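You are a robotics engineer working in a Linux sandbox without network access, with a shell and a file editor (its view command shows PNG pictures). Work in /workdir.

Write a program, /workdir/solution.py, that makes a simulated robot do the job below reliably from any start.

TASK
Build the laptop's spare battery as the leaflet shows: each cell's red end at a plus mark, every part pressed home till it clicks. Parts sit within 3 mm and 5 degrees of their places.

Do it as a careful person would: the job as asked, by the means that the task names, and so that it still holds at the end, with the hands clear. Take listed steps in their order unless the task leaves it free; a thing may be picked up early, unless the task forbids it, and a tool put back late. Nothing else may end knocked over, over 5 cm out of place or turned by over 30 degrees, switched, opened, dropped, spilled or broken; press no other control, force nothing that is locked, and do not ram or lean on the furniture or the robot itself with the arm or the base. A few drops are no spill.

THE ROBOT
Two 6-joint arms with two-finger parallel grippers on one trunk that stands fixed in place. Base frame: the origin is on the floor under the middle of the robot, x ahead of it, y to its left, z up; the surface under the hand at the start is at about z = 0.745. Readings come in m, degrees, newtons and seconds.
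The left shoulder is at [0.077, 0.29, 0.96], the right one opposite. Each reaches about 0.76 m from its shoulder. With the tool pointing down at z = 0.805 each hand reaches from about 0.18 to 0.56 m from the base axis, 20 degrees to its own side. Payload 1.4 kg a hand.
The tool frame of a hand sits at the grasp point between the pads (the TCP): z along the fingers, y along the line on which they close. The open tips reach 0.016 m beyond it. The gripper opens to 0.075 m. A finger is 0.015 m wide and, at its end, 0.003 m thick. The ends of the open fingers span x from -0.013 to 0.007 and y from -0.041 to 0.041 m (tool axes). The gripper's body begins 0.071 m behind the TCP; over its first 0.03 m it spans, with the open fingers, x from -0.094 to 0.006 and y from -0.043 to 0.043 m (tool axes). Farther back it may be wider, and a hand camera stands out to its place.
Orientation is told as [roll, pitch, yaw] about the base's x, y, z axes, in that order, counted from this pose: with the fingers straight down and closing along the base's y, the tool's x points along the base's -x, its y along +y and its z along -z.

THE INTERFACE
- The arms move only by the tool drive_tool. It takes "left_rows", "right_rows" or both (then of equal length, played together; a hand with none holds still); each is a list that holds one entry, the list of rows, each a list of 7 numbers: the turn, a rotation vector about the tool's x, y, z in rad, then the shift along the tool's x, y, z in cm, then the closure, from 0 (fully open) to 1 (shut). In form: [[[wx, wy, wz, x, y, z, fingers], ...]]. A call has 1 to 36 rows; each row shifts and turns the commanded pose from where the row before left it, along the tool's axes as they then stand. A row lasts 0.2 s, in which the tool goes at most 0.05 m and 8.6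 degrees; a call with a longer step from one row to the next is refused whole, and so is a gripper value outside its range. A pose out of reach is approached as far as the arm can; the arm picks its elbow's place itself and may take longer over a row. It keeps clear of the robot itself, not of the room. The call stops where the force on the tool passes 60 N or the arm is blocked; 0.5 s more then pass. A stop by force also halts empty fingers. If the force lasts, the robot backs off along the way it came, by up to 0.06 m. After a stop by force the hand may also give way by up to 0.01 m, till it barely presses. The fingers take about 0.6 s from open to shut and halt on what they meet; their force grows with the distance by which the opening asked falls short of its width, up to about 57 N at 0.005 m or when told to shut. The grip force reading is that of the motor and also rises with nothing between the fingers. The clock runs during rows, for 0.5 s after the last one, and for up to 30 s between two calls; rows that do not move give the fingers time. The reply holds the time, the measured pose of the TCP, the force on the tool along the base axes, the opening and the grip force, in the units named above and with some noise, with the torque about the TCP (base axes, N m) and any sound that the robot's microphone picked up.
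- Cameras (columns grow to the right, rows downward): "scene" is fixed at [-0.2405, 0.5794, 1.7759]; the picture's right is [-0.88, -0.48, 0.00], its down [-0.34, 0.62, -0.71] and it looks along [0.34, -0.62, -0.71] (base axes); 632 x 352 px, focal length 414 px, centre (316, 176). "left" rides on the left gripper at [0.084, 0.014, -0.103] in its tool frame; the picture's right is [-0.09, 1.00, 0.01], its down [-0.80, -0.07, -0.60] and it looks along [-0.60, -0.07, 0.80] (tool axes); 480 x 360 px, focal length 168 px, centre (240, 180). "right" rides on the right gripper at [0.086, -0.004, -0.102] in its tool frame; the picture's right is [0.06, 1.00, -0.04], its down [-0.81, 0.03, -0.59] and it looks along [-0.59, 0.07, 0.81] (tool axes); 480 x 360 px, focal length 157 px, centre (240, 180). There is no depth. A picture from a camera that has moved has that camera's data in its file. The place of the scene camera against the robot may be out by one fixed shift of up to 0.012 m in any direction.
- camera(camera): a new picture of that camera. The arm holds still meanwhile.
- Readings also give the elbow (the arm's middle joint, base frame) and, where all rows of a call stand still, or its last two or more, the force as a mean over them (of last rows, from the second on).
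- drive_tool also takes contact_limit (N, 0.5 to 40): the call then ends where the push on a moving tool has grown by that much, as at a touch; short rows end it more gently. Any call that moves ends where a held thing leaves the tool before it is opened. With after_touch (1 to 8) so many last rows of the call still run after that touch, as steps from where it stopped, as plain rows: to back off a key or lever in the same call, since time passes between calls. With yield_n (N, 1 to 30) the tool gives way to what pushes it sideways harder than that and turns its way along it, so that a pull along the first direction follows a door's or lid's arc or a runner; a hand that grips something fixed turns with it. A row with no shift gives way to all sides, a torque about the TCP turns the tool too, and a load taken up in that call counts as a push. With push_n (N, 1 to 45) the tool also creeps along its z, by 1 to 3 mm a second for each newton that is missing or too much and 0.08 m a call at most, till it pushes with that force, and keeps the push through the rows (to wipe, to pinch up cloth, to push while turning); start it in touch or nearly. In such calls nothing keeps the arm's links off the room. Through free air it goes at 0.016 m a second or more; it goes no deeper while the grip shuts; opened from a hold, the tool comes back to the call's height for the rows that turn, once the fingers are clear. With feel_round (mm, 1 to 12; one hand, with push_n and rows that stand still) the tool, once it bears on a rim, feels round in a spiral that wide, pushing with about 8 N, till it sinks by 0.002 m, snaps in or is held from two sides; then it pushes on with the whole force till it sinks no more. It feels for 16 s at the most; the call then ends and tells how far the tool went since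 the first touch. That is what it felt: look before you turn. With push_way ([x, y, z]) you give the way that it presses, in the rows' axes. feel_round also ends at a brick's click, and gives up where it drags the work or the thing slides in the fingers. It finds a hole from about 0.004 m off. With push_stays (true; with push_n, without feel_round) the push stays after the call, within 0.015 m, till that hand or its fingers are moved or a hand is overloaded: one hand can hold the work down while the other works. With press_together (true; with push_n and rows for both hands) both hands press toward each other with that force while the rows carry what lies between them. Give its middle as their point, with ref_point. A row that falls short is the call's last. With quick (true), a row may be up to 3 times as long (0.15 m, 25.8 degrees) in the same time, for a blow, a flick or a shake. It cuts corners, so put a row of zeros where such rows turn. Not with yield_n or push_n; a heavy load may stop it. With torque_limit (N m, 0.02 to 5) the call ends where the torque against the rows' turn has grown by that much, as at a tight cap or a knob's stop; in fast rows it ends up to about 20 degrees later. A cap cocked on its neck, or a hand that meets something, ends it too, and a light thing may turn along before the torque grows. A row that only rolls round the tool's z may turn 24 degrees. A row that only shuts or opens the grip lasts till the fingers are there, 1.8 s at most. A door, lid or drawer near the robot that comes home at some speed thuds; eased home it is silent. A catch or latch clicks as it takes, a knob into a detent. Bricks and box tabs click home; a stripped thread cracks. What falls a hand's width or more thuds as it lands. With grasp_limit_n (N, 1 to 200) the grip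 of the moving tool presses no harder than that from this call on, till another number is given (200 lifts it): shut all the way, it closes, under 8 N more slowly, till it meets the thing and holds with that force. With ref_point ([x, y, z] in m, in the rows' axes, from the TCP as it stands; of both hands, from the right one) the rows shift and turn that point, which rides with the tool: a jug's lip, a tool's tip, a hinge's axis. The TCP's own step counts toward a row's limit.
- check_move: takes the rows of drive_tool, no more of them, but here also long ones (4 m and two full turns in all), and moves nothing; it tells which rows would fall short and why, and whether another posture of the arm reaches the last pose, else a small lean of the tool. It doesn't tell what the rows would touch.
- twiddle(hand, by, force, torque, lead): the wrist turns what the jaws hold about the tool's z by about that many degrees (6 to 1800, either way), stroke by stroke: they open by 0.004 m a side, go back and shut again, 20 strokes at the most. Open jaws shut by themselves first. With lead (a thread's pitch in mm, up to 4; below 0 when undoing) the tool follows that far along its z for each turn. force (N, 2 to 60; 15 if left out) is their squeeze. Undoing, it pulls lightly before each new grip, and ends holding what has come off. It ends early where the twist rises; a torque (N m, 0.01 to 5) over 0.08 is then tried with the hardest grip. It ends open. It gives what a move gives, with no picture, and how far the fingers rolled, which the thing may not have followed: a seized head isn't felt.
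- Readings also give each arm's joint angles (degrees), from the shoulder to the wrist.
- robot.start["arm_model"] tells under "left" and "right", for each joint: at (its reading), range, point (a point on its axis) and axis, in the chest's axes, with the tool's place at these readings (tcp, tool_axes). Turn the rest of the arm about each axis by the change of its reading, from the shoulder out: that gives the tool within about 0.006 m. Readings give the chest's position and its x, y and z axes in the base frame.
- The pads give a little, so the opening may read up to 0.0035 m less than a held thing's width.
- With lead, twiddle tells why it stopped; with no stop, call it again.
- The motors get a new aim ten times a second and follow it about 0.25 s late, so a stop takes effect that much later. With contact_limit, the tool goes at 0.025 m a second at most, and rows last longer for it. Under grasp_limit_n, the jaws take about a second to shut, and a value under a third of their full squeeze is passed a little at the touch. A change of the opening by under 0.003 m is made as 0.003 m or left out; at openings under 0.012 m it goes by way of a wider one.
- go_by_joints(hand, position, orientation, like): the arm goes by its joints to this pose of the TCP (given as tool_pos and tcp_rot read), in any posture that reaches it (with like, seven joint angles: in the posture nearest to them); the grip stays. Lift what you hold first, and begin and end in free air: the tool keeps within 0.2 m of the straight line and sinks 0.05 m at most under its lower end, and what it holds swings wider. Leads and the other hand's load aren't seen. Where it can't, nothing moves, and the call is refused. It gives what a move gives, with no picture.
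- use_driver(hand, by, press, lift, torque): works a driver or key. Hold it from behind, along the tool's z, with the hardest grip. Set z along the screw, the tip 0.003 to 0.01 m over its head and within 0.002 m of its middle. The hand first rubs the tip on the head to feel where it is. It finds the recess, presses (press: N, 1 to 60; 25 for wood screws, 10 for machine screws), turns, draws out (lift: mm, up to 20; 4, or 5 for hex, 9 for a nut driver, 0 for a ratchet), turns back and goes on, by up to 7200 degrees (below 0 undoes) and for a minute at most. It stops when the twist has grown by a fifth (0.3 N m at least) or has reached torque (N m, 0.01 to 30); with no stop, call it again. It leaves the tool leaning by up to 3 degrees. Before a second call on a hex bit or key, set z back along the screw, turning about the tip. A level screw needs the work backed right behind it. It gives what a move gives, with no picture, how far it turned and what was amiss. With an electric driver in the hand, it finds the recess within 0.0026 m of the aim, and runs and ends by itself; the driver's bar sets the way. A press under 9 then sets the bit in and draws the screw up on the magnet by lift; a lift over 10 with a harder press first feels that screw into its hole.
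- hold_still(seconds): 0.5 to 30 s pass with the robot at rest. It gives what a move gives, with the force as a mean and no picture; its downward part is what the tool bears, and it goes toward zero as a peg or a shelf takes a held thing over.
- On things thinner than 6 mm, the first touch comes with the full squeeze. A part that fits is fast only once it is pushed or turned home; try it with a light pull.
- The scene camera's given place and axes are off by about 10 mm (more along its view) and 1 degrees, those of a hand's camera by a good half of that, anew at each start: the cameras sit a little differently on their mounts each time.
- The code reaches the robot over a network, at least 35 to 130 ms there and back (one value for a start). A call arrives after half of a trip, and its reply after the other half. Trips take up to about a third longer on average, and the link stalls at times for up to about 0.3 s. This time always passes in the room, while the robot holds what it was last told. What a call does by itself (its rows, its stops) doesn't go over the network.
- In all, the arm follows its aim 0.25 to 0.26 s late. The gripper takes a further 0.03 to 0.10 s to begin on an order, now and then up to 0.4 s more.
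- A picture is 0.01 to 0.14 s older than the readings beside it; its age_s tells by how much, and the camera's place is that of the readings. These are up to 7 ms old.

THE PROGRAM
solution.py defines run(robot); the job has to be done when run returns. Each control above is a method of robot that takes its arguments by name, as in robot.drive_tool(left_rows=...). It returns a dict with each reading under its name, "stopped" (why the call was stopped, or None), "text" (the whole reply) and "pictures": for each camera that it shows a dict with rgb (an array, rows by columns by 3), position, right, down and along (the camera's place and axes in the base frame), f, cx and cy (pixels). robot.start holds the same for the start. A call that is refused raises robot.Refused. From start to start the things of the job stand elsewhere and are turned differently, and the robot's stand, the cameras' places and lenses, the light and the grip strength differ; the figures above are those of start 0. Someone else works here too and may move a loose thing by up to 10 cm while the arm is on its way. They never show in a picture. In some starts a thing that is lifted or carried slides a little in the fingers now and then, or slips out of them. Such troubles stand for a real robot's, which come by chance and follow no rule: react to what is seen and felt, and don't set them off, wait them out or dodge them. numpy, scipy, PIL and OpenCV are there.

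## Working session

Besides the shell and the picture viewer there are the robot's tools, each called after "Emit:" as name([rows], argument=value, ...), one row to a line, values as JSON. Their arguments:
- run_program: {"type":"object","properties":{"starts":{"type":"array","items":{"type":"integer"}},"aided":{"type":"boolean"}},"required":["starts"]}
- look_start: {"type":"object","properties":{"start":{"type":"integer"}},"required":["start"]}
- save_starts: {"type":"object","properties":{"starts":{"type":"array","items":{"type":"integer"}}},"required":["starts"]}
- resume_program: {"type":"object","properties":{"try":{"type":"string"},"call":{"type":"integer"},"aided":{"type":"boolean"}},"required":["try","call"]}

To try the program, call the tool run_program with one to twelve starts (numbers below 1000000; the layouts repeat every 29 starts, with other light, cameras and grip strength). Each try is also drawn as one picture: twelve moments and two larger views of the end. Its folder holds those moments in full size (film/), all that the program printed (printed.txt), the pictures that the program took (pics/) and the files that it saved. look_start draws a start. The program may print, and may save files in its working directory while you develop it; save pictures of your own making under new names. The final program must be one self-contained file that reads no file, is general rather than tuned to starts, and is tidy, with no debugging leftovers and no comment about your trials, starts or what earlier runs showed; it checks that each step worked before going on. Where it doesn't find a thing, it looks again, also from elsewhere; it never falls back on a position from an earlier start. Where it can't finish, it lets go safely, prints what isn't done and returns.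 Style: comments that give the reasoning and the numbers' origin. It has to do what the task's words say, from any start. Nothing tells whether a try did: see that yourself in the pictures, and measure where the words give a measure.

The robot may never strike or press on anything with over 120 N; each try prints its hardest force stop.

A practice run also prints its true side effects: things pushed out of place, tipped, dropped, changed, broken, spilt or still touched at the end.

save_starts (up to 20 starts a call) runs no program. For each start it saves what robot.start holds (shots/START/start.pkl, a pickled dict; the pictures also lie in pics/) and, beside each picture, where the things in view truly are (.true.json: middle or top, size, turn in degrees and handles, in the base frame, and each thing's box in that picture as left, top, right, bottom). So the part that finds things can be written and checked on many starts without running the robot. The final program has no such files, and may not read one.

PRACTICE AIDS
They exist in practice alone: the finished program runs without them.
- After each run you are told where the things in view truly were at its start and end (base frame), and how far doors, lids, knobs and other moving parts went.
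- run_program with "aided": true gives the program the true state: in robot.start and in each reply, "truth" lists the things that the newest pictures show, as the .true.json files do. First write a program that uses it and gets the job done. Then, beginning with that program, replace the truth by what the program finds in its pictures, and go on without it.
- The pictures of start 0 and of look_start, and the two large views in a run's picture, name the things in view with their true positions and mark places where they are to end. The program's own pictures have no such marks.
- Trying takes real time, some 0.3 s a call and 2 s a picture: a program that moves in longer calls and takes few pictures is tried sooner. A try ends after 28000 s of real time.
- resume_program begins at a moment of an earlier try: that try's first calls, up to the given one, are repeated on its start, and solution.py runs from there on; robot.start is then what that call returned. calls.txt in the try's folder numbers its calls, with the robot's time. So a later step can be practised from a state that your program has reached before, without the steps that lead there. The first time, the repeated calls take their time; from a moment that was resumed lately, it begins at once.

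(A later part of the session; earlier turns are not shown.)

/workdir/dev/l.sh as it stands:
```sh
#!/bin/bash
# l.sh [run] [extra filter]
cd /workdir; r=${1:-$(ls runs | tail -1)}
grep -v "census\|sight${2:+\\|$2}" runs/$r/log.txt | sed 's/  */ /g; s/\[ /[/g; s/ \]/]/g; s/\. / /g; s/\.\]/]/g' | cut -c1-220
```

```bash
cd /workdir; for s in 2 3 5 6 7 8 9 11; do echo "## $s"; dev/l.sh 033_start$s | grep "=====\|TROUBLE\|Stopped\|built\|cpu\|Error" | sed 's/===== //; s/ t [0-9]*$//' | cut -c1-110 | tr '\n' ';'; echo; done
```

```text
## 2
cell call 147;cell call 228;cell call 293;cell call 368;cell call 446;cell call 515;guard board call 615;TROUBLE 683 no guard board was found;TROUBLE 752 no guard board was found;TROUBLE 831 no guard board was found;TROUBLE 933 no guard board was found;Stopped: no guard board was found Not fitted: guard board, connector, lid;cpu 328 call 934;
## 3
cell call 75;cell call 140;cell call 200;cell call 268;cell call 326;cell call 388;TROUBLE 410 the cell is not seen in the fingers;guard board call 504;connector call 580;lid call 688;The battery is built: every part has clicked home.;cpu 89 call 768;
## 5
cell call 90;cell call 158;cell call 223;cell call 278;cell call 380;cell call 483;TROUBLE 498 stopped in row 9 (left hand): the held thing left the tool; the commanded pose is now the measured;guard board call 601;connector call 650;TROUBLE 678 the fingers did not close on the connector;TROUBLE 838 there is no place to look from;TROUBLE 981 there is no place to look from;TROUBLE 988 no hand can take the connector where it lies;Stopped: no hand can take the connector where it lies Not fitted: connector, lid;cpu 282 call 989;
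## 6
cell call 97;cell call 163;cell call 232;cell call 300;TROUBLE 304 the cell is not where it was;cell call 367;cell call 431;TROUBLE 512 the cell lies askew;TROUBLE 555 the cell lies askew;TROUBLE 602 the cell lies askew;TROUBLE 617 stopped in row 4 (right hand): the held thing left the tool; the commanded pose is now the measure;Stopped: stopped in row 4 (right hand): the held thing left the tool; the commanded pose is now the measured o;cpu 79 call 618;
## 7
cell call 85;TROUBLE 153 the cell lies askew;cell call 219;TROUBLE 261 the cell lies askew;TROUBLE 309 the cell lies askew;TROUBLE 386 the cell lies askew;TROUBLE 436 the cell lies askew;Stopped: the cell lies askew Not fitted: cell, cell, cell, cell, cell, guard board, connector, lid;cpu 62 call 437;
## 8
cell call 78;cell call 145;cell call 205;cell call 270;cell call 340;cell call 402;guard board call 475;connector call 611;TROUBLE 732 the connector did not click home;lid call 800;The battery is built: every part has clicked home.;cpu 93 call 854;
## 9
cell call 104;cell call 176;cell call 242;cell call 298;cell call 371;cell call 432;TROUBLE 456 no cell was found;TROUBLE 552 the cell lies askew;guard board call 618;connector call 668;TROUBLE 668 no hand can take the connector where it lies;TROUBLE 668 no hand can take the connector where it lies;TROUBLE 668 no hand can take the connector where it lies;TROUBLE 668 no hand can take the connector where it lies;Stopped: no hand can take the connector where it lies Not fitted: connector, lid;cpu 89 call 671;
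## 11
cell call 92;cell call 164;cell call 244;cell call 329;cell call 396;cell call 487;guard board call 597;connector call 664;lid call 752;The battery is built: every part has clicked home.;cpu 87 call 800;
```

```bash
cd /workdir && dev/l.sh 033_start7 " watch\|  z " | awk 'NR>8' | head -75 | cut -c1-150
```

```text
 identify 79 connector [9.5 5.6 5.5 5.5] [0 0 1] [519.8 -459.6 767.3]
 identify 83 connector [15.2 12.8 11.2 10.6] [1 0 0] [225.3 -384.3 765.9]
 identify 85 connector [31.6 25.5 24.9 20.4] [1 0 0] [226 -384.7 766]
===== cell call 85 t 0
PLAN cell 0.48 3.72 left [0 1 0] -0.01 0 False
 grip 16.5 17.45 [-0.2 0 0 -0.1 1.6 1.6]
 held 100 0.9 0.89 False [0 0.1 0.3 0.1 0 0.1] [0 0.2 0.3 0 0 0.3]
 held 104 0.31 0.95 True [0 0 -0.2 -0.8 0.1 0.1] [0 0.3 -0.4 -0.4 0.2 -3.9]
 held 107 0.89 0.89 False [0 -0.2 0 0.2 0 -0.3] [0 -0.4 -0.1 0.5 0 -0.6]
 over [-1 0 0] [-0.1 -6.8 0.2 1.2 -0.1 20.6] TRUE [1.9 0.1 21.4] yaw 0 tilt 12 sh 768 0
 dip 9.78 [1.3 -0.1 9.6] [-1.1 1.1 -0.2] TRUE [1.9 0.1 10.4] yaw 0 tilt 12 sh 768 0
 drawn [-2.7 0.3 8.5] [1.7 -1.7 -0.8] TRUE [-1.1 -0 9.4] yaw 0 tilt 12 sh 768 0
 low [-2.1 0.9 6.1] [-2.9 0.8 2.6] TRUE [-0.1 0 8.4] yaw 0 tilt 13 sh 768 0
 level [-0.6 -0.2 -0.1 -1.7 0.6 6.1] [-1.1 0.8 5.3] TRUE [-0.1 0 8.4] yaw 0 tilt 13 sh 768 0
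 lies cell [0.5 -8.6 0 -0.5 0.5 6.8] TRUE [-0.1 0 8.4] yaw 0 tilt 13 sh 768 0
 touch 18.29 [-0.2 0.1 0.1 1.3 -0.6 -10.3] TRUE [-0.1 0 8.4] yaw 0 tilt 13 sh 768 0
 push 12 [-1.4 1.1 10.5] TRUE [-0.1 0 7.4] yaw 0 tilt 13 sh 768 0
 push 22 [-1.1 1 20] TRUE [-0.1 0 7.4] yaw 0 tilt 13 sh 768 0
 lies cell [0.6 -9.7 -0.4 -0.4 0.1 5.6] TRUE [-0.1 0 7.4] yaw 0 tilt 14 sh 768 0
TROUBLE 153 the cell lies askew
PLAN cell 2.25 3.7 right [0 -1 0] -0.06 0 False
 grip 16.3 17.45 [0 0.2 -0.2 -0.5 0.1 0.5]
 held 170 0.79 0.82 False [0 -1.9 0 0.5 0.2 0] [-0.1 -2.6 0 1.5 0.2 0.7]
 held 173 0.82 0.82 False [0 -0.1 0 0.2 0 0.1] [-0.1 -0.5 0 1.3 0 1]
 held 176 0.83 0.88 False [0 0 0 0.1 0 0.1] [-0.1 -0.3 0 1 0 0.8]
 over [-1 0 0] [0.1 -6.9 -0.1 1.2 0.3 19.4] TRUE [0.9 0 19.4] yaw 0 tilt 11 sh 768 0
 dip 9.78 [1.2 -0.9 11.4] [-1.9 0.3 0.7] TRUE [1.9 -0.9 11.4] yaw 0 tilt 11 sh 768 0
 drawn [-1.4 -0.5 8] [0.3 -2 2] TRUE [-0.1 0 8.4] yaw 0 tilt 12 sh 768 0
 low [-1.4 -0.5 7.2] [-0.3 -2.9 6.7] TRUE [-0.1 0 7.4] yaw 0 tilt 11 sh 768 0
 level [0.1 -0.4 -0.2 -1.7 -2.3 4.4] [0.4 -0.4 4.3] TRUE [-0.1 0 5.4] yaw 0 tilt 9 sh 768 0
 lies cell [0.1 -1.9 -0.6 -0.5 0.1 5.7] TRUE [-0.1 0 6.4] yaw 0 tilt 8 sh 768 0
 touch 0.0 [0.3 0.1 0 -1.1 -1.3 -4.6] TRUE [-0.1 0 5.4] yaw 0 tilt 8 sh 768 0
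 push 12 [0.5 -0.5 10] TRUE [-0.1 0 5.4] yaw 0 tilt 8 sh 768 0
 [214] ['heard: snap']
 push 22 [0.8 0.8 19.3] TRUE [-0.1 0 0.4] yaw -1 tilt 7 sh 768 0
===== cell call 219 t 0
PLAN cell 1.28 3.39 right [0 -1 0] 0.1 0 False
 grip 16.3 17.45 [0.2 -0.1 0.1 0.1 0 0]
 held 232 0.73 0.83 True [0 -2.3 0.1 1 0.2 0] [-0.1 -3.2 0.2 1.7 0.2 0.6]
 held 235 0.89 0.87 False [-0.1 0 0.1 0.1 0 0.2] [-0.2 -0.1 0.3 0.7 0.1 0.9]
 held 238 0.82 0.83 False [-0.1 -0.1 0.1 0.1 -0.1 0] [-0.1 -2.8 0.4 0.2 -0.2 -1.3]
 over [1 0 0] [-0.1 7.2 0.2 -1.9 -0.1 22.9] TRUE [-3.4 0.2 22.4] yaw 1 tilt 14 sh 768 0
 dip 9.78 [-0.5 1.5 9.8] [0.6 -0.2 2.1] TRUE [-1.5 1.3 9.4] yaw 0 tilt 14 sh 768 0
 drawn [1.5 0.2 8.1] [0.4 1.1 1.1] TRUE [-0.4 0.3 8.4] yaw 0 tilt 15 sh 768 0
 low [1.9 0.5 7.3] [1.1 0.8 4.9] TRUE [-0.4 0.3 7.4] yaw 0 tilt 15 sh 768 0
 level [-0.4 0.3 0 2.2 0.5 8.1] [1 0.9 3.7] TRUE [-0.4 0.3 7.4] yaw 0 tilt 15 sh 768 0
 lies cell [0.2 9.7 0.4 0.3 0 8.4] TRUE [-0.4 0.3 7.4] yaw 1 tilt 16 sh 768 0
TROUBLE 261 the cell lies askew
PLAN cell 1.6 3.8 right [0 -1 0] 0.48 0 False
 grip 16.5 17.45 [-0.1 0.1 0.3 1 -0.1 1.4]
 held 278 0.85 0.88 False [0 -1.7 0 0.3 0.2 -0.1] [-0.1 -2.7 0 1 0.3 0.8]
 held 281 0.83 0.93 False [0 -0.3 0.2 0.2 0.1 0.2] [-0.1 -3.4 0.5 0.7 0 -0.8]
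 held 284 0.83 0.87 False [0 -0.1 0 0 -0.1 0] [-0.1 -3.3 0.1 0.2 -0.2 -1.6]
 over [1 0 0] [-0.1 6.8 0 -2.1 -0.1 20.1] TRUE [-3.4 0.2 19.4] yaw 0 tilt 14 sh 768 0
 dip 9.78 [-1.4 1.3 10] [0.5 -0.3 0.1] TRUE [-2.5 1.2 9.4] yaw 0 tilt 15 sh 768 0
 drawn [1.5 0.3 8.6] [1.7 3 -0.7] TRUE [-0.4 0.3 8.4] yaw 0 tilt 15 sh 768 0
 low [2 0.6 7.7] [-2.4 0.1 3.2] TRUE [-0.4 0.3 7.4] yaw 0 tilt 16 sh 768 0
 level [-0.3 0.6 -0.2 1.3 1 7.9] [-1.2 0.4 5] TRUE [-0.4 0.3 7.4] yaw 0 tilt 15 sh 768 0
 lies cell [0.5 9.2 0 0.7 0.1 8.9] TRUE [-0.4 0.3 7.4] yaw 0 tilt 15 sh 768 0
TROUBLE 309 the cell lies askew
PLAN cell 1.94 3.45 right [0 -1 0] -9.0 0 False
 grip 16.3 17.45 [-0.1 -0.2 0.1 0.4 -0.5 0.9]
 held 325 0.89 0.93 False [0 -1.2 -0.2 0.7 0.4 0] [-0.1 -1.7 -0.3 1 0.4 0.3]
 held 328 0.96 0.93 False [0 -0.2 0.1 0.2 0 0.1] [-0.1 -0.7 0.3 0.7 0 0.7]
 held 331 0.89 0.91 False [0 -0.1 0.1 0.1 -0.1 0] [-0.1 -2.4 0.5 0.2 -0.2 -1.1]
 over [1 0 0] [0 7 -0.3 -1.5 0.6 20.1] TRUE [-3.4 0.2 19.4] yaw 0 tilt 15 sh 768 0
 dip 9.78 [-1.3 -1 10.4] [-2.2 -1 2.2] TRUE [-2.4 -0.8 9.4] yaw 0 tilt 15 sh 768 0
 drawn [1.4 0 8.6] [-0.5 0.4 0.8] TRUE [-0.4 0.3 8.4] yaw 1 tilt 16 sh 768 0
 low [3.1 1.4 7.8] [-2.1 0.5 5.4] TRUE [-0.4 0.3 7.4] yaw 1 tilt 16 sh 768 0
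 level [-0.6 0 -0.1 1.8 1.1 8.8] [-0.1 1 4.9] TRUE [-0.4 0.3 7.4] yaw 0 tilt 16 sh 768 0
 held 356 0.4 0.85 True [-0.1 0 -0.1 0.2 0 -0.1] [-0.1 7.1 -0.2 0.4 0.1 0.5]
 held 359 0.75 0.88 True [0.1 0 0.1 -0.1 -0.1 -0.3] [-0.1 -1.9 0.1 -0.7 -0.2 -2.6]
 over [1 0 0] [0 7 0 -1.2 0.2 18.8] TRUE [-1.4 0.3 19.4] yaw 1 tilt 18 sh 768 0
 dip 9.78 [-1.3 1.3 9.5] [0.3 -0.2 -0.3] TRUE [-2.5 1.2 10.4] yaw 1 tilt 18 sh 768 0
 drawn [1.5 0.1 6.8] [-0.8 1.4 0.4] TRUE [-0.4 0.3 8.4] yaw 1 tilt 18 sh 768 0
```

```bash
cd /workdir && dev/l.sh 033_start6 " watch\|  z " | awk '/===== cell call 431/{f=1} f' | cut -c1-150
```

```text
===== cell call 431 t 0
PLAN cell 0.48 14.74 left [0 -1 0] 0.62 0 True
 grip 15.8 17.08 [0 -0.2 -0.1 -0.9 0.6 0]
 held 445 0.85 0.91 False [0 -1.9 0 -0.8 -0.1 0.1] [0 -2.8 -0.1 0 -0.1 0.9]
PLAN cell 1.8 4.13 right [0 -1 0] 10.0 0 False
 grip 15.8 17.08 [-0.1 -0.2 0.1 -0.9 0.6 0.6]
 held 478 0.88 0.89 False [0 -0.7 -0.2 -0.4 -0.2 0] [0 -1.1 -0.2 -0.2 -0.1 0.3]
 held 481 0.71 0.97 True [0 -0.1 0 0 0.2 0.1] [0 -10.1 0.5 2.5 0.3 -0.9]
 held 484 0.97 0.97 False [0 -0.4 0.1 0.1 -0.1 0] [0 -0.7 0.1 0.3 -0.1 0.1]
 over [1 0 0] [0.2 6.9 0.1 -2.2 -0.3 22.4] TRUE [-0.5 23.6 0.4] yaw 0 tilt 8 sh 770 0
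 dip 9.85 [-1.4 0.9 8.6] [0.3 -0.6 -0.8] TRUE [-2.1 0.6 13.4] yaw -1 tilt 18 sh 770 0
 drawn [2.2 0 6.4] [0.3 1.7 -0.1] TRUE [0.9 -0.4 10.4] yaw 0 tilt 19 sh 770 0
 low [2.2 1 3.1] [-0.6 2.6 5.3] TRUE [-0.1 0.6 8.4] yaw -1 tilt 18 sh 770 0
 level [-0.6 -0.4 -0.4 2.5 0.4 2.9] [-0.9 0 5.8] TRUE [-0.1 0.6 7.4] yaw -1 tilt 14 sh 770 0
 lies cell [-0.4 9.6 -0.8 1.3 0.8 9.7] TRUE [-0.1 0.6 7.4] yaw -1 tilt 14 sh 770 0
TROUBLE 512 the cell lies askew
PLAN cell 2.28 4.13 right [0 -1 0] 0.56 0 False
 grip 15.8 17.08 [0.1 -0.2 0 -0.3 0 0]
 held 527 0.59 0.75 True [0 -0.5 0 0.9 0.5 0] [0.1 -3 0 0.6 0.5 -2.9]
 held 530 0.83 0.91 False [-0.1 -0.6 -0.2 0.1 0 -0.3] [-0.1 -4.1 0 0.1 -0.2 -2.8]
 held 533 0.83 0.9 False [0 -0.4 -0.1 0.1 0 0.1] [0 -3 -0.1 0.3 -0.1 -1.2]
 over [1 0 0] [-0.1 6.6 0 -2.3 -0.1 21.3] TRUE [-4.1 -1.4 21.4] yaw 0 tilt 16 sh 770 0
 dip 9.85 [-2.6 0 10.1] [-0.1 0.4 1.9] TRUE [-4.1 -1.4 10.4] yaw 0 tilt 17 sh 770 0
 drawn [2.4 0.2 7.8] [0.4 0.7 -0.4] TRUE [-0.1 0.6 8.4] yaw 0 tilt 17 sh 770 0
 low [2.4 0.5 5.8] [-0.2 2.2 6.5] TRUE [-0.1 0.6 7.4] yaw 0 tilt 15 sh 770 0
 level [-0.1 0.2 -0.2 2.8 0.8 6.2] [-0.3 -1.1 2.7] TRUE [-0.1 0.6 6.4] yaw 0 tilt 15 sh 770 0
 lies cell [-0.1 10.2 0.2 1.4 0.5 9.5] TRUE [-0.1 0.6 7.4] yaw 0 tilt 15 sh 770 0
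TROUBLE 555 the cell lies askew
PLAN cell 2.17 4.1 right [0 -1 0] -0.19 0 False
 grip 15.8 17.08 [0.1 -0.2 0.1 -0.5 -0.2 0.7]
 held 571 0.69 0.85 True [0 -2.8 0.2 0.6 0.6 -0.4] [0.1 -2.2 -0.1 -0.1 0.8 -2.2]
 held 574 0.83 0.93 True [-0.1 -0.3 -0.2 0.1 0 0.1] [-0.1 -3.3 -0.1 0 -0.2 -2.3]
 held 577 0.94 0.94 False [0 -0.4 0.1 -0.2 -0.1 -0.6] [0 -0.9 0.1 -0.3 -0.1 -1.1]
 over [1 0 0] [0 7.1 -0.3 -1.7 -0.3 20.7] TRUE [-2.1 0.6 23.4] yaw 0 tilt 18 sh 770 0
 dip 9.85 [-1.2 0.1 8.2] [-0.8 0 -0.2] TRUE [-2.1 0.6 10.4] yaw 1 tilt 18 sh 770 0
 drawn [2.7 -0.1 5.7] [-0.6 -0.7 1.2] TRUE [-0.1 -0.4 8.4] yaw 1 tilt 18 sh 770 0
 low [2.5 0.7 4.8] [-0.1 1.3 3.8] TRUE [-0.1 -0.4 7.4] yaw 1 tilt 17 sh 770 0
 level [0 0.2 -0.2 2.6 0.5 3.8] [0.6 0 6.3] TRUE [-0.1 0.6 6.4] yaw 0 tilt 15 sh 770 0
 lies cell [-0.1 9.5 -0.1 1.8 0.5 9.6] TRUE [-0.1 0.6 7.4] yaw 0 tilt 15 sh 770 0
TROUBLE 602 the cell lies askew
PLAN cell 2.17 4.12 right [0 -1 0] 0.65 0 False
 grip 15.8 17.08 [-0.1 0 -0.1 0.3 0.4 2]
 [617] ['stopped in row 4 (right hand): the held thing left the tool; the commanded pose is now the measured one']
TROUBLE 617 stopped in row 4 (right hand): the held thing left the tool; the commanded pose is now the measured one
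Stopped: stopped in row 4 (right hand): the held thing left the tool; the commanded pose is now the measured one Not fitted: cell, guard board, connec
cpu 79 call 618 t 816
```

```bash
cd /workdir && dev/l.sh 033_start9 "  z " | awk '/===== cell call 432/{f=1} f' | cut -c1-150; python3 -m dev.c 033_start9 655 671
```

```text
===== cell call 432 t 0
TROUBLE 456 no cell was found
PLAN cell 0.48 12.44 left [0 -1 0] 0.29 0 True
 watch 470 cell 0.94 0.6 [0 -0.2 -0.2 0.6 -1.6 -0.5]
 watch 473 cell 0.91 0.56 [0 -0.3 0 0.5 -0.1 -0.3]
 grip 17.0 18.09 [-0.1 0.3 0 0.4 0.5 2]
 held 484 0.93 0.91 False [0 -1 0 0.2 0.1 0] [0 -2.3 -0.1 0.2 0.1 -0.7]
PLAN cell 1.18 3.51 right [0 -1 0] 0.0 0 False
 watch 507 cell 0.91 0.79 [0 0.2 -0.1 -2.3 -1.6 0.5]
 watch 510 cell 0.87 0.72 [0 0 0 0.1 -0.3 -0.4]
 grip 17.0 18.09 [0.2 0 -0.1 -0.7 -0.4 1.5]
 held 518 0.76 0.83 False [0 -1.3 -0.1 0.6 0 0] [-0.1 -3.1 0 1.3 0 0.3]
 held 521 0.76 0.91 True [0 -0.3 -0.1 0.1 0.1 0.1] [-0.1 -6.4 0.2 1.9 0.1 -1]
 watch 521 shell 0.88 0.8 [-0.1 0.1 0 1 0.5 -0.4]
 held 524 0.92 0.94 False [0 -0.4 0 0 -0.1 -0.3] [-0.1 -1.2 -0.1 -0.2 -0.1 -0.9]
 watch 524 shell 0.84 0.81 [0 0.1 0.1 -0.6 -0.3 -0.3]
 over [1 0 0] [0.1 6.9 0 -1.2 0.2 22.3] TRUE [0 24.9 1.3] yaw -1 tilt 29 sh 767 0
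 dip 9.64 [-1.9 -0.4 8.6] [-0.1 -1 0.3] TRUE [-1.8 -0.3 12.3] yaw 0 tilt 17 sh 767 0
 drawn [2.5 -0.1 5.9] [-0.4 0.4 -0.8] TRUE [0.2 -0.2 9.3] yaw 0 tilt 18 sh 767 0
 low [3.3 0.8 2] [0.5 1.1 7.3] TRUE [0.2 -0.2 6.3] yaw 0 tilt 18 sh 767 5
 level [-0.1 0.6 0 2.3 -0.8 2.8] [-0.4 0.7 5.4] TRUE [1.2 -0.1 6.3] yaw 0 tilt 15 sh 767 5
 watch 552 shell 0.9 0.7 [0 -0.1 0.2 1.4 0.5 0]
 watch 552 cell 0.96 0.92 [0 8.9 2.1 1.6 0.3 3.2]
 lies cell [0.1 9 2 0.2 -0.4 9.1] TRUE [-0 -1 8.3] yaw 2 tilt 29 sh 767 0
TROUBLE 552 the cell lies askew
PLAN cell 2.21 3.55 right [0 -1 0] -8.83 0 False
 watch 555 cell 0.98 0.91 [-0.1 -0.2 0.1 0.3 0.3 0.2]
 watch 558 cell 0.97 0.89 [-0.2 0.1 0.2 0.1 -0.2 -1]
 grip 17.3 18.09 [-0.2 -0.1 0 0.7 0.4 2.2]
 watch 566 shell 0.86 0.75 [0 0.1 -0.2 0.2 0.3 -0.3]
 held 568 0.89 0.91 False [0 -0.8 -0.2 1.4 0.5 -0.1] [-0.1 -1.7 -0.3 1.8 0.5 0]
 held 571 0.82 0.92 False [0 -0.3 -0.1 0.1 0 0] [-0.1 -4.2 -0.2 0.3 -0.1 -2.2]
 watch 571 shell 0.86 0.82 [0.1 -0.1 0 0.1 -0.4 0]
 held 574 0.87 0.94 False [0 -0.3 0 0.1 0 0] [-0.1 -3.5 -0.1 0.3 -0.1 -1.6]
 watch 574 shell 0.88 0.82 [-0.1 0 0 -0.3 0 -0.1]
 over [1 0 0] [0 6.9 0 -1.9 -0.6 19.9] TRUE [-4.8 -0.6 18.3] yaw 1 tilt 26 sh 767 0
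 dip 9.64 [-2.4 1.3 11.7] [-2.1 -1 5.9] TRUE [-4 1.5 11.3] yaw 1 tilt 27 sh 767 5
 drawn [2.7 -0.1 7.6] [-1.9 -1 1.6] TRUE [1 -1 7.3] yaw 0 tilt 26 sh 767 3
 low [3.8 0.5 6.4] [-1.6 0.3 5.3] TRUE [-0 -1 6.3] yaw 0 tilt 27 sh 767 5
 level [0 -0.2 -0.1 2.7 0 2.5] [0 0.6 5.6] TRUE [-0 -1 1.3] yaw 0 tilt 25 sh 767 5
 watch 602 shell 0.93 0.78 [0 0 -0.2 1.2 -0.7 0.1]
 watch 602 cell 0.99 0.91 [0.1 1.9 -0.6 1.6 -0.7 -0.2]
 lies cell [0.1 1.9 -0.4 0.5 0.3 5.7] TRUE [0.2 -0.2 3.3] yaw 0 tilt 22 sh 767 0
 touch -0.0 [0 0 -0.1 0 0.7 0.2] TRUE [0.2 -0.2 1.3] yaw 0 tilt 22 sh 767 5
 [613] ['heard: snap']
 push 12 [0.8 -0.1 10.2] TRUE [0.2 -0.2 -1.7] yaw 0 tilt 23 sh 767 5
 watch 618 shell 0.93 0.86 [0 0 0 -0.3 -0.3 0.5]
===== guard board call 618 t 0
PLAN guard board 0.71 8.39 right [-1 0 0] -0.25 0 False
 watch 621 guard board 0.98 0.0 [-0.3 0.6 0.1 0.3 0 0.5]
 watch 624 guard board 0.96 0.0 [-0.3 0.4 0.2 -0.8 -0.4 0.7]
 grip 12.0 11.93 [-0.1 0 -0.1 0.4 -0.7 1.1]
 held 633 0.88 0.92 False [-0.9 0.1 -0.1 -0.2 -0.3 -0.2] [-1.2 0.2 -0.2 -0.3 0.7 -1.8]
 held 636 0.78 0.82 False [0.1 0.1 0 0.1 -0.2 0.1] [1.1 0.1 0.1 0.1 -0.7 0.5]
 watch 636 shell 0.9 0.8 [-0.1 -0.2 0 0 -0.5 -0.3]
 held 639 0.74 0.83 False [0.3 0 0.1 0 -0.2 0.1] [1.1 0.1 0.1 0.1 -0.8 0.8]
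 watch 639 shell 0.88 0.81 [-0.1 -0.1 0 -0.5 -0.5 -0.4]
 over [-1 1 0] [-5.1 -12.1 0 1.8 -2.6 12.5] TRUE [2.3 -1.5 11.8] yaw 1 tilt 13 sh 767 0
 dip 5.43 [1.2 -1.6 6.9] [1.1 0.4 4.4] TRUE [2.3 -1.5 6.8] yaw 1 tilt 13 sh 767 1
 drawn [-1.9 0.8 6.6] [0.7 0.5 4.5] TRUE [0.1 0.3 6.8] yaw 1 tilt 14 sh 767 0
 low [-2.3 1 5.8] [-1.5 -1.4 6.3] TRUE [0.1 0.3 5.8] yaw 1 tilt 14 sh 767 0
 level [-0.1 -0.4 0.3 -5 2.4 0.9] [-2 -1 5.7] TRUE [0.1 -0.4 0.8] yaw -1 tilt 0 sh 767 4
 push 12 [-0.4 -0.3 12.4] TRUE [0.1 -0.4 0.8] yaw -1 tilt 0 sh 767 4
 push 22 [-1.3 -1.1 20.8] TRUE [0.1 -0.4 0.8] yaw -1 tilt 0 sh 767 3
 push 32 [-2.1 -0.8 30.7] TRUE [0.1 -0.4 0.8] yaw -1 tilt 1 sh 767 3
 push 42 [-3.9 -1.3 38.2] TRUE [0.1 -0.4 -0.2] yaw -1 tilt 2 sh 767 5
 [661] ['heard: snap']
 push 52 [-1.6 -0.9 50.6] TRUE [1.1 -0.3 -1.2] yaw 0 tilt 5 sh 767 5
 watch 668 shell 0.46 0.1 [-0.6 0.1 1.6 -1.8 3.9 1.3]
===== connector call 668 t 0
PLAN connector inf inf left [0 1 0] 98.97 0 False
TROUBLE 668 no hand can take the connector where it lies
PLAN connector inf inf left [0 1 0] 98.97 0 False
TROUBLE 668 no hand can take the connector where it lies
PLAN connector inf inf left [0 1 0] 98.97 0 False
TROUBLE 668 no hand can take the connector where it lies
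PLAN connector inf inf left [0 1 0] 98.97 0 False
TROUBLE 668 no hand can take the connector where it lies
Stopped: no hand can take the connector where it lies Not fitted: connector, lid
cpu 89 call 671 t 908
655 r  1 [-0.2  0.   0. ] 879.0 [ 416.7 -144.2  789.3] [0.0, 1.3, -2.6] 0.012 [-4.9, -3.2, 5.9] ([0.419, -0.146, 0.772], -95.0, 0)
656 r  6 [ 9.6 -9.9  2.2] 880.8 [ 416.5 -144.9  789.4] [-0.6, 1.5, -2.4] 0.012 [-2.0, -1.0, 5.7] ([0.419, -0.145, 0.772], -95.0, 0)
657 r  6 [ 2.2 -3.5 16.3] 882.6 [ 416.7 -145.4  788.5] [-0.9, 1.6, -2.4] 0.012 [-0.4, -0.3, 12.4] ([0.419, -0.145, 0.772], -95.0, 0)
658 r  6 [ 3.4 -4.2 24.2] 884.4 [ 416.4 -145.7  787.5] [-1.2, 1.6, -2.4] 0.012 [-1.3, -1.1, 20.8] ([0.419, -0.145, 0.772], -95.0, 0)
659 r  6 [ 4.9 -3.6 23.9] 886.1 [ 415.3 -146.4  784.6] [-1.5, 2.0, -2.4] 0.012 [-2.1, -0.8, 30.7] ([0.419, -0.145, 0.772], -95.0, 1)
660 r  7 [ 4.7 -3.1 25.5] 888.1 [ 412.2 -147.3  780.2] [-2.3, 2.5, -2.4] 0.0122 [-3.9, -1.3, 38.2] ([0.419, -0.145, 0.771], -95.0, 2)
661 r  7 [ 5.2 -1.1 25.8] 890.1 [ 412.  -147.1  777.5] [-2.4, 2.5, -2.3] 0.0122 [-1.6, -0.9, 50.6] ([0.419, -0.146, 0.77], -94.0, 5)
662 r  15 [ -17.3   13.5 -115.8] 893.7 [ 415.5 -144.8  787.6] [-1.8, 1.8, -2.4] 0.0122 [-0.5, -0.2, 4.9] ([0.418, -0.145, 0.771], -95.0, 4)
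663 r  4 [0. 0. 0.] 895.3 [ 414.8 -146.2  787.5] [-2.1, 2.1, -2.3] 0.0173 [-0.9, -0.8, 2.6] ([0.418, -0.145, 0.771], -95.0, 5)
664 r  3 [  0.9   0.  -22. ] 896.5 [ 411.5 -146.7  792.3] [-2.4, 3.1, -2.2] 0.0173 [0.5, 0.0, -3.5] ([0.415, -0.145, 0.773], -96.0, 2)
665 r  3 [  0.7   0.  -17.3] 897.6 [ 411.4 -145.   807.3] [-2.5, 3.2, -2.2] 0.0173 [0.1, -0.2, -1.8] ([0.414, -0.143, 0.789], -96.0, 5)
666 r  1 [ 0.2  0.  -4. ] 898.4 [ 412.1 -144.8  811.6] [-2.4, 3.2, -2.2] 0.0173 [-0.4, 0.9, -3.3] ([0.415, -0.143, 0.793], -96.0, 6)
667 r  4 [0. 0. 0.] 900.1 [ 411.2 -145.8  812.4] [-2.7, 3.4, -2.2] 0.0403 [0.5, -0.2, -3.1] ([0.415, -0.133, 0.794], -96.0, 6)
669 r  2 [  0.5  -0.5 -11.1] 904.1 [ 410.  -146.4  821. ] [-3.3, 3.7, -2.3] 0.0403 [-1.6, -0.5, -4.4] ([0.414, -0.134, 0.802], -96.0, 8)
670 r  1 [ 0.2 -0.2 -4. ] 904.9 [ 409.8 -147.8  824.4] [-3.7, 3.8, -2.3] 0.0403 [-0.4, 0.1, -3.5] ([0.413, -0.135, 0.805], -96.0, 9)
671 r  17 [ 117.5 -319.6 -157. ] 908.9 [ 297.9 -467.9  993.3] [-0.6, 1.2, 1.4] 0.0403 [0.4, 0.2, -3.8] ([0.299, -0.457, 0.976], -92.0, 8)
```

```bash
cd /workdir && dev/l.sh 033_start5 "  z \| watch [0-9]* cell" | awk '/===== cell call 483/{f=1} f' | grep -v identify | cut -c1-140 | head -60
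```

```text
===== cell call 483 t 0
PLAN cell 3.06 15.03 left [0 -1 0] 20.01 0 True
 grip 15.9 16.96 [0.1 -0.1 0.1 1.1 -0.6 -0.3]
 held 497 0.72 0.76 False [0 -0.2 -0.1 0.2 0.1 0.2] [0 -1.3 -0.2 0.6 0.1 1.3]
 [498] ['stopped in row 9 (left hand): the held thing left the tool; the commanded pose is now the measured one']
TROUBLE 498 stopped in row 9 (left hand): the held thing left the tool; the commanded pose is now the measured one
PLAN cell 5.16 4.09 right [0 -1 0] -10.17 -20 False
 grip 15.9 16.96 [-0.2 0.3 0.1 1 0.1 3]
 held 525 1.0 1.0 False [0 -0.3 0 1.5 0 -0.6] [0 -0.4 0 1.3 0 -0.9]
 held 529 0.75 0.92 True [0 -0.1 0 0.1 0 0] [0 -4.5 0.2 1.8 -0.1 -0.4]
 watch 529 shell 0.83 0.76 [-0.1 0 -0.1 2.1 -0.3 -0.1]
 held 532 0.93 0.94 False [0 -0.4 0 -0.2 0 -0.4] [-0.1 -1.1 0.2 -0.5 -0.1 -1]
 watch 532 shell 0.78 0.78 [0 0.1 0 -1 -0.5 0.2]
 over [-1 0 0] [0 -7 0.2 2.1 0.1 21.3] TRUE [-2.3 0 22.4] yaw 0 tilt 91 sh 765 0
 dip 9.88 [1.2 1.1 13.5] [-0.1 0.2 6.1] TRUE [-2.4 1 14.4] yaw 0 tilt 91 sh 765 0
 drawn [-1.6 1.1 13.7] [0.5 -1.1 5.7] TRUE [-3.4 1 14.4] yaw 0 tilt 91 sh 765 0
 low [-1.6 0.9 13.4] [0.3 -2.2 7] TRUE [-3.4 1 14.4] yaw 0 tilt 91 sh 765 0
 level [-1.3 0.1 -0.1 -0.6 -2.7 8.7] [-0.8 -1 0.2] TRUE [-1.2 -1.9 10.4] yaw -1 tilt 93 sh 765 0
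 held 554 0.85 0.91 False [0 0.5 0.1 0.1 0 -0.3] [-0.1 1.7 0.2 -0.3 -0.1 -0.4]
 watch 554 shell 0.82 0.79 [0 -0.1 0 0 0.1 -0.1]
 held 557 0.94 0.94 False [0 0.1 0.1 0 0 -0.2] [-0.1 0.5 0.3 -0.3 0 -0.3]
 watch 557 shell 0.77 0.73 [-0.1 0 0 -0.1 0.1 -0.5]
 over [-1 0 0] [0.1 -7.2 -0.1 2.6 -0.1 19.8] TRUE [-0.3 0.1 20.4] yaw 0 tilt 92 sh 765 0
 dip 9.88 [2.4 -0.6 9.6] [-1.3 -0.6 0.3] TRUE [-1.3 -0.9 10.4] yaw 0 tilt 92 sh 765 0
 drawn [-0.2 -0.4 7.6] [0.3 -2.2 -0.1] TRUE [-0.3 0.1 8.4] yaw 0 tilt 92 sh 765 0
 low [-0.7 -0.5 3.2] [-0.8 -3.7 7.3] TRUE [-0.3 0.1 4.4] yaw 0 tilt 92 sh 765 0
 level [0.1 -0.5 -0.2 0.4 -1.1 3.7] [0.2 -0.5 4.6] TRUE [0.7 0.2 5.4] yaw -1 tilt 93 sh 765 0
 watch 586 shell 0.81 0.74 [-0.2 0.1 0 -1.5 0.2 0.5]
 lies cell [0.2 4.1 -0.3 1.1 0.1 7.8] TRUE [0.7 0.2 5.4] yaw 0 tilt 92 sh 765 0
 [596] ['heard: snap']
 touch -17.78 [0.1 0.1 0.1 -1.2 -0.5 1.2] TRUE [0.7 0.2 1.4] yaw -1 tilt 94 sh 765 0
 watch 601 shell 0.81 0.83 [0 -0.1 0 -0.7 -0.2 0.2]
===== guard board call 601 t 0
PLAN guard board 3.26 8.14 right [-1 0 0] 0.94 10 False
 watch 604 guard board 0.78 0.0 [0.6 -0.2 0.8 1.5 -2.5 0.2]
 watch 607 guard board 0.76 0.0 [0.7 -0.1 -0.2 -0.7 0.2 -0.6]
 grip 11.7 11.19 [0.1 -0.1 -0.2 0.8 0.6 0.1]
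 held 617 0.77 0.71 False [0.3 -0.1 0.2 0.4 1.6 0.3] [0.6 -0.5 0.8 0.2 1.1 1]
 held 620 0.66 0.61 False [0.5 0 0 0 -0.2 0.1] [1.3 -0.2 0.2 -0.2 -0.8 0.9]
 watch 620 shell 0.83 0.79 [0.4 -0.1 -0.1 0.4 -0.5 -0.5]
 held 623 0.53 0.41 False [0.5 -0.1 0 -0.1 0 0.1] [1.1 -0.2 0.1 -0.1 -0.4 0.5]
 watch 623 shell 0.81 0.84 [0.2 -0.1 -0.1 0.1 0.2 -0.2]
 over [-1 -1 0] [5 -12.2 0 1.5 1.9 12.7] TRUE [1.7 1.8 15] yaw -1 tilt 16 sh 765 0
 dip 5.42 [1.6 1.4 4.5] [-1.2 -0.4 0.6] TRUE [1.7 1.8 6] yaw -1 tilt 14 sh 765 0
 drawn [-1.3 -0.7 4.6] [0.7 -2 0.3] TRUE [-0.2 0.7 6] yaw -1 tilt 14 sh 765 0
 low [-2.1 -1.3 4] [-0.9 -4.1 4.5] TRUE [-0.2 -0.3 6] yaw -1 tilt 14 sh 765 0
 level [-0.3 -0.1 0.4 -1.3 -1.7 -0.6] [-0.2 -1.7 4.7] TRUE [0.9 -1.3 2] yaw 0 tilt 1 sh 765 0
 push 12 [-0.6 -1.3 12.2] TRUE [0.9 -1.3 2] yaw 0 tilt 1 sh 765 0
 push 22 [-0.8 -1.2 22.2] TRUE [0.9 -1.3 1] yaw 0 tilt 1 sh 765 0
 push 32 [-0.4 -1.6 32.6] TRUE [0.8 -0.3 1] yaw 0 tilt 1 sh 765 0
 [644] ['heard: snap']
 push 42 [-2.8 -3.2 39.6] TRUE [0.8 -0.3 0] yaw 0 tilt 0 sh 765 0
 watch 650 shell 0.29 0.08 [-0.1 0.2 0.6 -2.8 0.3 0.6]
===== connector call 650 t 0
PLAN connector 4.27 36.86 right [0 1 0] 23.91 0 True
 watch 654 connector 0.43 0.01 [0.2 0 0.1 0 4.8 -0.2]
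 watch 654 connector 0.65 0.04 [-1 5.2 0 1.4 4.7 -13.2]
 [655] ['heard: pop']
 watch 657 connector 0.57 0.07 [0.1 0 -0.2 -2.7 0.4 -0.1]
 grip 11.5 20.51 [-0.5 0.1 0.5 12.3 1.3 -17.7]
```

```bash
cd /workdir && dev/l.sh 033_start8 "  z \| watch" | awk '/===== guard/{f=1} f' | cut -c1-140
```

```text
===== guard board call 475 t 0
PLAN guard board 1.25 8.31 right [-1 0 0] -0.15 0 False
 grip 11.3 11.38 [0.3 0.2 -0.1 1.3 -0.2 -0.4]
 held 489 0.77 0.77 False [0.4 0 0.2 0.2 -0.3 -0.4] [0.3 -0.2 0.3 0.1 0.6 -1.8]
 held 492 0.79 0.79 False [-0.2 -0.1 0 0 0 -0.1] [-0.3 -0.2 0 0 0.3 -0.6]
 held 495 0.77 0.75 False [-0.1 -0.1 -0.1 0.1 0 0] [-0.2 -0.3 -0.4 0.1 0.1 -0.3]
 over [-1 -1 0] [4.8 -12 0.1 1.5 3.1 13.8] TRUE [1.1 3.6 14] yaw -1 tilt 14 sh 762 0
 dip 5.42 [0.9 3.1 7.2] [3 2.3 0.7] TRUE [1.1 3.6 7] yaw -1 tilt 14 sh 762 0
 drawn [-3.5 -0.8 6.9] [0.3 -0.9 1.5] TRUE [-0.9 1.6 7] yaw -1 tilt 15 sh 762 0
 low [-3.7 -1.4 5.7] [2.6 -0.7 5.3] TRUE [-0.9 2.6 6] yaw -2 tilt 15 sh 762 0
 level [-0.1 -0.2 -0.4 -0.4 -1.4 5.2] [-0.1 -0.1 4.5] TRUE [-0.9 2.6 7] yaw -1 tilt 1 sh 762 0
 held 517 0.71 0.7 False [0 0 0 -0.1 0.1 0] [0.2 0.1 0 -0.2 0.4 -0.4]
 held 520 0.75 0.77 False [0 0 -0.1 0 0 0] [0.1 0 -0.2 0 0.2 -0.2]
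 over [-1 -1 0] [4.7 -12.1 0.2 1.8 2.1 12.2] TRUE [0.1 3.6 13] yaw -1 tilt 13 sh 762 0
 dip 5.42 [0.9 2.5 6] [-3.9 -3.2 1.1] TRUE [0.1 4.6 7] yaw -1 tilt 13 sh 762 0
 drawn [-3.2 -2.2 6.5] [5.9 3.2 1.6] TRUE [-0.9 0.6 6] yaw -1 tilt 14 sh 762 0
 low [-3.2 -2.3 5.1] [-0.4 -2.4 3.4] TRUE [-0.9 0.6 6] yaw -2 tilt 14 sh 762 0
 level [-0.2 0 -0.3 -0.9 -3.1 4.7] [-0.1 -0.9 5.3] TRUE [0.1 0.6 6] yaw -1 tilt 1 sh 762 0
 held 542 0.71 0.73 False [0 0.1 0 -0.1 0 0] [0.1 0.2 0.1 -0.1 0.2 -0.3]
 held 545 0.75 0.76 False [0 0 -0.1 0 0 0] [0 0 -0.1 0 0.1 -0.2]
 over [-1 -1 0] [5 -12 0 1.6 3.1 13.4] TRUE [1.1 4.6 13] yaw -2 tilt 13 sh 762 0
 dip 5.42 [1.8 2.6 6.3] [0.6 0.1 1.4] TRUE [2.1 3.6 7] yaw -2 tilt 13 sh 762 0
 drawn [-2.3 -2.3 5.8] [-2.9 -3 1.9] TRUE [-0.9 1.6 6] yaw -2 tilt 14 sh 762 0
 low [-3.7 -1.5 5.2] [2.3 -0.6 3.9] TRUE [-0.9 1.6 6] yaw -2 tilt 14 sh 762 0
 level [-0.1 -0.2 -0.2 -1.8 -1.9 5] [-0.5 0.4 4.8] TRUE [0.1 1.6 6] yaw -1 tilt 1 sh 762 0
 held 573 0.72 0.74 False [0 0 0 -0.1 0 0] [0 0 0.2 -0.1 0.1 -0.1]
 held 576 0.74 0.76 False [0 0 0 0 0 0] [0 0.1 -0.2 0 0.1 -0.2]
 over [-1 -1 0] [4.6 -12.4 0 2.9 -0.4 7.3] TRUE [3.1 0.6 7] yaw -1 tilt 14 sh 762 0
 dip 5.42 [1.7 3.4 6.2] [-2.8 -2 0.2] TRUE [1.1 4.6 7] yaw -1 tilt 13 sh 762 0
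 drawn [-2.7 -3.4 4.1] [1.3 0.6 1.6] TRUE [-0.8 -1.4 4] yaw -1 tilt 14 sh 762 0
 low [-3.3 -3.3 3] [-3.9 -4.8 3.5] TRUE [-0.8 -1.4 4] yaw -1 tilt 14 sh 762 0
 level [-0.3 -0.3 -0.6 -1.3 -3.9 0.6] [-1 -1.3 4.6] TRUE [0.2 -0.4 2] yaw -1 tilt 1 sh 762 0
 push 12 [-1.6 -0.7 9.6] TRUE [0.2 -0.4 2] yaw -1 tilt 2 sh 762 0
 push 22 [0.6 0.4 19] TRUE [-0.8 -0.4 1] yaw -1 tilt 2 sh 762 0
 push 32 [0.1 0.2 28.7] TRUE [-0.8 -0.4 1] yaw -1 tilt 2 sh 762 0
 [603] ['heard: snap']
 push 42 [2 0.8 39.5] TRUE [0.2 -0.4 -0] yaw -1 tilt 0 sh 762 0
===== connector call 611 t 0
PLAN connector 5.45 19.64 right [0 1 0] -32.86 0 True
 [615] ['heard: pop']
 grip 20.0 20.87 [-0.1 0 0 -0.1 0.1 -0.7]
 held 627 0.64 0.67 False [0 -0.1 -0.1 -0.1 0.1 0.1] [-0.1 -0.2 -0.1 -0.3 0.2 -0.4]
 identify 642 connector [12.6 9.1 8.9 8.9] [0 0 1] [376.2 -248.7 764.3]
 identify 644 connector [28.7 18.8 18.5 18.3] [0 0 1] [376.6 -247.3 765.7]
PLAN connector 0.57 3.98 right [0 -1 0] -0.07 0 False
 grip 20.0 20.87 [0.2 -0.2 0.1 -0.1 0 1.4]
 held 658 0.71 0.71 False [-0.1 0.2 -0.2 -0.4 -0.2 0.1] [-0.2 0.3 -0.3 -0.4 -0.1 0.1]
 held 661 0.79 0.79 False [0 -0.1 -0.1 0 0 0] [-0.1 -0.2 -0.1 -0.1 0 -0.2]
 held 664 0.86 0.84 False [0 -0.1 -0.1 0 0 0] [-0.1 -0.2 -0.2 0.3 0 0.3]
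 over [-1 -1 0] [9.8 0.1 0.1 2.6 0.9 13.9] TRUE [2.9 0.1 16.7] yaw 1 tilt 13 sh 766 4
 dip 6.68 [4.3 2.3 5.2] [-0.5 -1.7 0.6] TRUE [5 2 8.7] yaw 0 tilt 13 sh 766 3
 drawn [-1.3 -1.8 5.3] [0.6 0.2 2] TRUE [0.8 -1.8 8.7] yaw 0 tilt 13 sh 766 4
 low [-2.2 -2.5 4.2] [-1 -2.1 1.6] TRUE [0.8 -1.8 8.7] yaw 0 tilt 13 sh 766 3
 level [-0.7 0.1 -0.2 -3.1 -6 2.4] [0.2 0.2 2.9] TRUE [0.8 -0.8 6.7] yaw 1 tilt 3 sh 766 0
 push 12 [1.3 1.2 9] TRUE [0.8 -0.8 5.7] yaw 1 tilt 2 sh 766 0
 push 22 [2 2.2 18.7] TRUE [1.8 -0.9 2.7] yaw 1 tilt 3 sh 766 0
 push 32 [2.7 2.4 26.8] TRUE [1.8 -0.9 2.7] yaw 1 tilt 3 sh 766 0
 push 42 [3.4 2.6 36.3] TRUE [0.7 -1.8 1.7] yaw 1 tilt 2 sh 766 0
 push 52 [2.7 2.1 48.1] TRUE [0.8 -0.8 1.7] yaw 2 tilt 3 sh 766 0
 lies connector [0.5 -2.2 0.9 2.8 0.9 4.4] TRUE [0.8 -0.8 2.7] yaw 1 tilt 2 sh 766 0
 touch 0.0 [-0.2 0 -0.1 -0.7 0.7 0.5] TRUE [0.8 -0.8 2.7] yaw 1 tilt 2 sh 766 0
 push 12 [0.8 0.9 11.3] TRUE [0.8 -0.8 2.7] yaw 1 tilt 2 sh 766 0
 push 22 [1.6 1.7 22.4] TRUE [0.7 -1.8 1.7] yaw 1 tilt 2 sh 766 0
 push 32 [1.1 1.7 30.7] TRUE [1.8 1.1 1.7] yaw 2 tilt 2 sh 766 0
 push 42 [1.4 0.8 39.8] TRUE [0.8 1.1 1.7] yaw 2 tilt 2 sh 766 1
 push 52 [2.5 1.5 49.4] TRUE [0.8 -0.8 0.7] yaw 1 tilt 1 sh 767 1
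 lies connector [0.4 -2.3 1.3 1.2 0.1 2.2] TRUE [0.8 -0.8 2.7] yaw 1 tilt 2 sh 766 0
 touch 0.0 [-0.3 0.1 0.1 0.9 1 0.6] TRUE [0.8 -0.8 2.7] yaw 1 tilt 2 sh 766 0
 push 12 [0.2 0.3 12.1] TRUE [0.8 -0.8 1.7] yaw 1 tilt 2 sh 766 0
 push 22 [0.7 0.4 20.2] TRUE [0.8 -0.8 1.7] yaw 1 tilt 2 sh 766 0
 push 32 [2.3 1.6 29.9] TRUE [0.7 -1.8 1.7] yaw 1 tilt 2 sh 766 0
 push 42 [1.3 0.5 40.4] TRUE [0.8 -0.8 -0.3] yaw 1 tilt 1 sh 768 1
 push 52 [3.7 2.1 50.5] TRUE [0.8 0.2 -2.3] yaw 2 tilt 1 sh 769 2
TROUBLE 732 the connector did not click home
PLAN connector 2.57 4.16 right [0 -1 0] 2.85 0 False
 grip 20.0 20.87 [0.1 0.1 -0.3 -0.7 0.4 1.3]
 lies connector [0.4 -3.4 1.3 1.3 0.1 1.7] TRUE [0.8 -0.8 2.7] yaw 1 tilt 2 sh 766 0
 touch 0.0 [0.1 0 0.1 1.1 -1 0.3] TRUE [0.8 -0.8 2.7] yaw 1 tilt 1 sh 766 0
 push 12 [0.7 0.2 9.2] TRUE [0.8 -0.8 2.7] yaw 1 tilt 1 sh 766 0
 push 22 [1.3 1.4 17.5] TRUE [0.8 -0.8 1.7] yaw 1 tilt 0 sh 766 0
 push 32 [1.6 0.8 26.6] TRUE [0.8 1.1 1.7] yaw 2 tilt 0 sh 766 0
 push 42 [0.8 -0.1 36] TRUE [0.8 1.1 0.7] yaw 2 tilt 0 sh 767 1
 push 52 [4.1 2 46.7] TRUE [0.8 1.1 -3.3] yaw 2 tilt 0 sh 770 3
 lies connector [-0.5 -4.4 0.6 0.7 0.3 1.1] TRUE [0.8 -0.8 1.7] yaw 1 tilt 3 sh 766 0
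 touch 0.0 [0 0 -0.1 -0.4 0.3 0.2] TRUE [0.8 -0.8 1.7] yaw 1 tilt 3 sh 766 0
 push 12 [2.1 1.3 12.1] TRUE [0.8 1.1 1.7] yaw 2 tilt 3 sh 766 0
 push 22 [0 0.4 18] TRUE [0.8 0.1 1.7] yaw 2 tilt 3 sh 766 0
 push 32 [2.4 1 27.8] TRUE [0.8 1.1 1.7] yaw 2 tilt 3 sh 766 1
 push 42 [2.9 0.9 36.4] TRUE [0.8 1.1 -1.3] yaw 2 tilt 3 sh 768 1
 [795] ['heard: snap']
 push 52 [3 1 48.9] TRUE [0.8 -0.8 0.7] yaw 1 tilt 0 sh 765 0
===== lid call 800 t 0
PLAN lid 0.96 4.08 right [0 -1 0] -9.97 0 False
 grip 52.4 52.45 [0.1 -0.1 0 -0.5 -0.7 0.7]
 held 815 1.0 1.0 False [0.4 0 -0.1 -0.6 -0.2 -0.1] [0.6 0 -0.1 -0.6 -0.2 -0.1]
 held 819 1.0 1.0 False [0.1 0 0 0 0 0] [0.3 0 0 0 0 0]
 held 823 0.99 0.99 False [0.1 0 0 0 0 0] [0.3 0 0 0 0 0]
 over [1 1 0] [4 -1 0.2 -2.9 -3 12.1] TRUE [-2.1 -2.9 14] yaw -1 tilt 4 sh 766 0
 dip 5.97 [-4.3 -3.1 6.3] [1.4 2.5 2.1] TRUE [-3.1 -2.9 9] yaw -1 tilt 4 sh 766 0
 drawn [1.1 0.3 3.5] [-1.5 -0.4 0.1] TRUE [0 0 6] yaw 0 tilt 3 sh 766 1
 low [0.8 1.2 2.2] [2.3 1.6 3.9] TRUE [0 0 5] yaw -1 tilt 3 sh 766 2
 level [-0.4 0.4 -0.1 -0.5 0.3 -0.8] [-1 -0.2 2.8] TRUE [-1 0 2] yaw 0 tilt 1 sh 766 1
 push 12 [0.7 0.7 8.7] TRUE [-1 0 2] yaw 0 tilt 2 sh 766 1
 [848] ['heard: snap']
 push 22 [0.1 0.9 17.2] TRUE [0 0 1] yaw 0 tilt 2 sh 766 2
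 [849] ['heard: pop']
The battery is built: every part has clicked home.
cpu 93 call 854 t 1199
```

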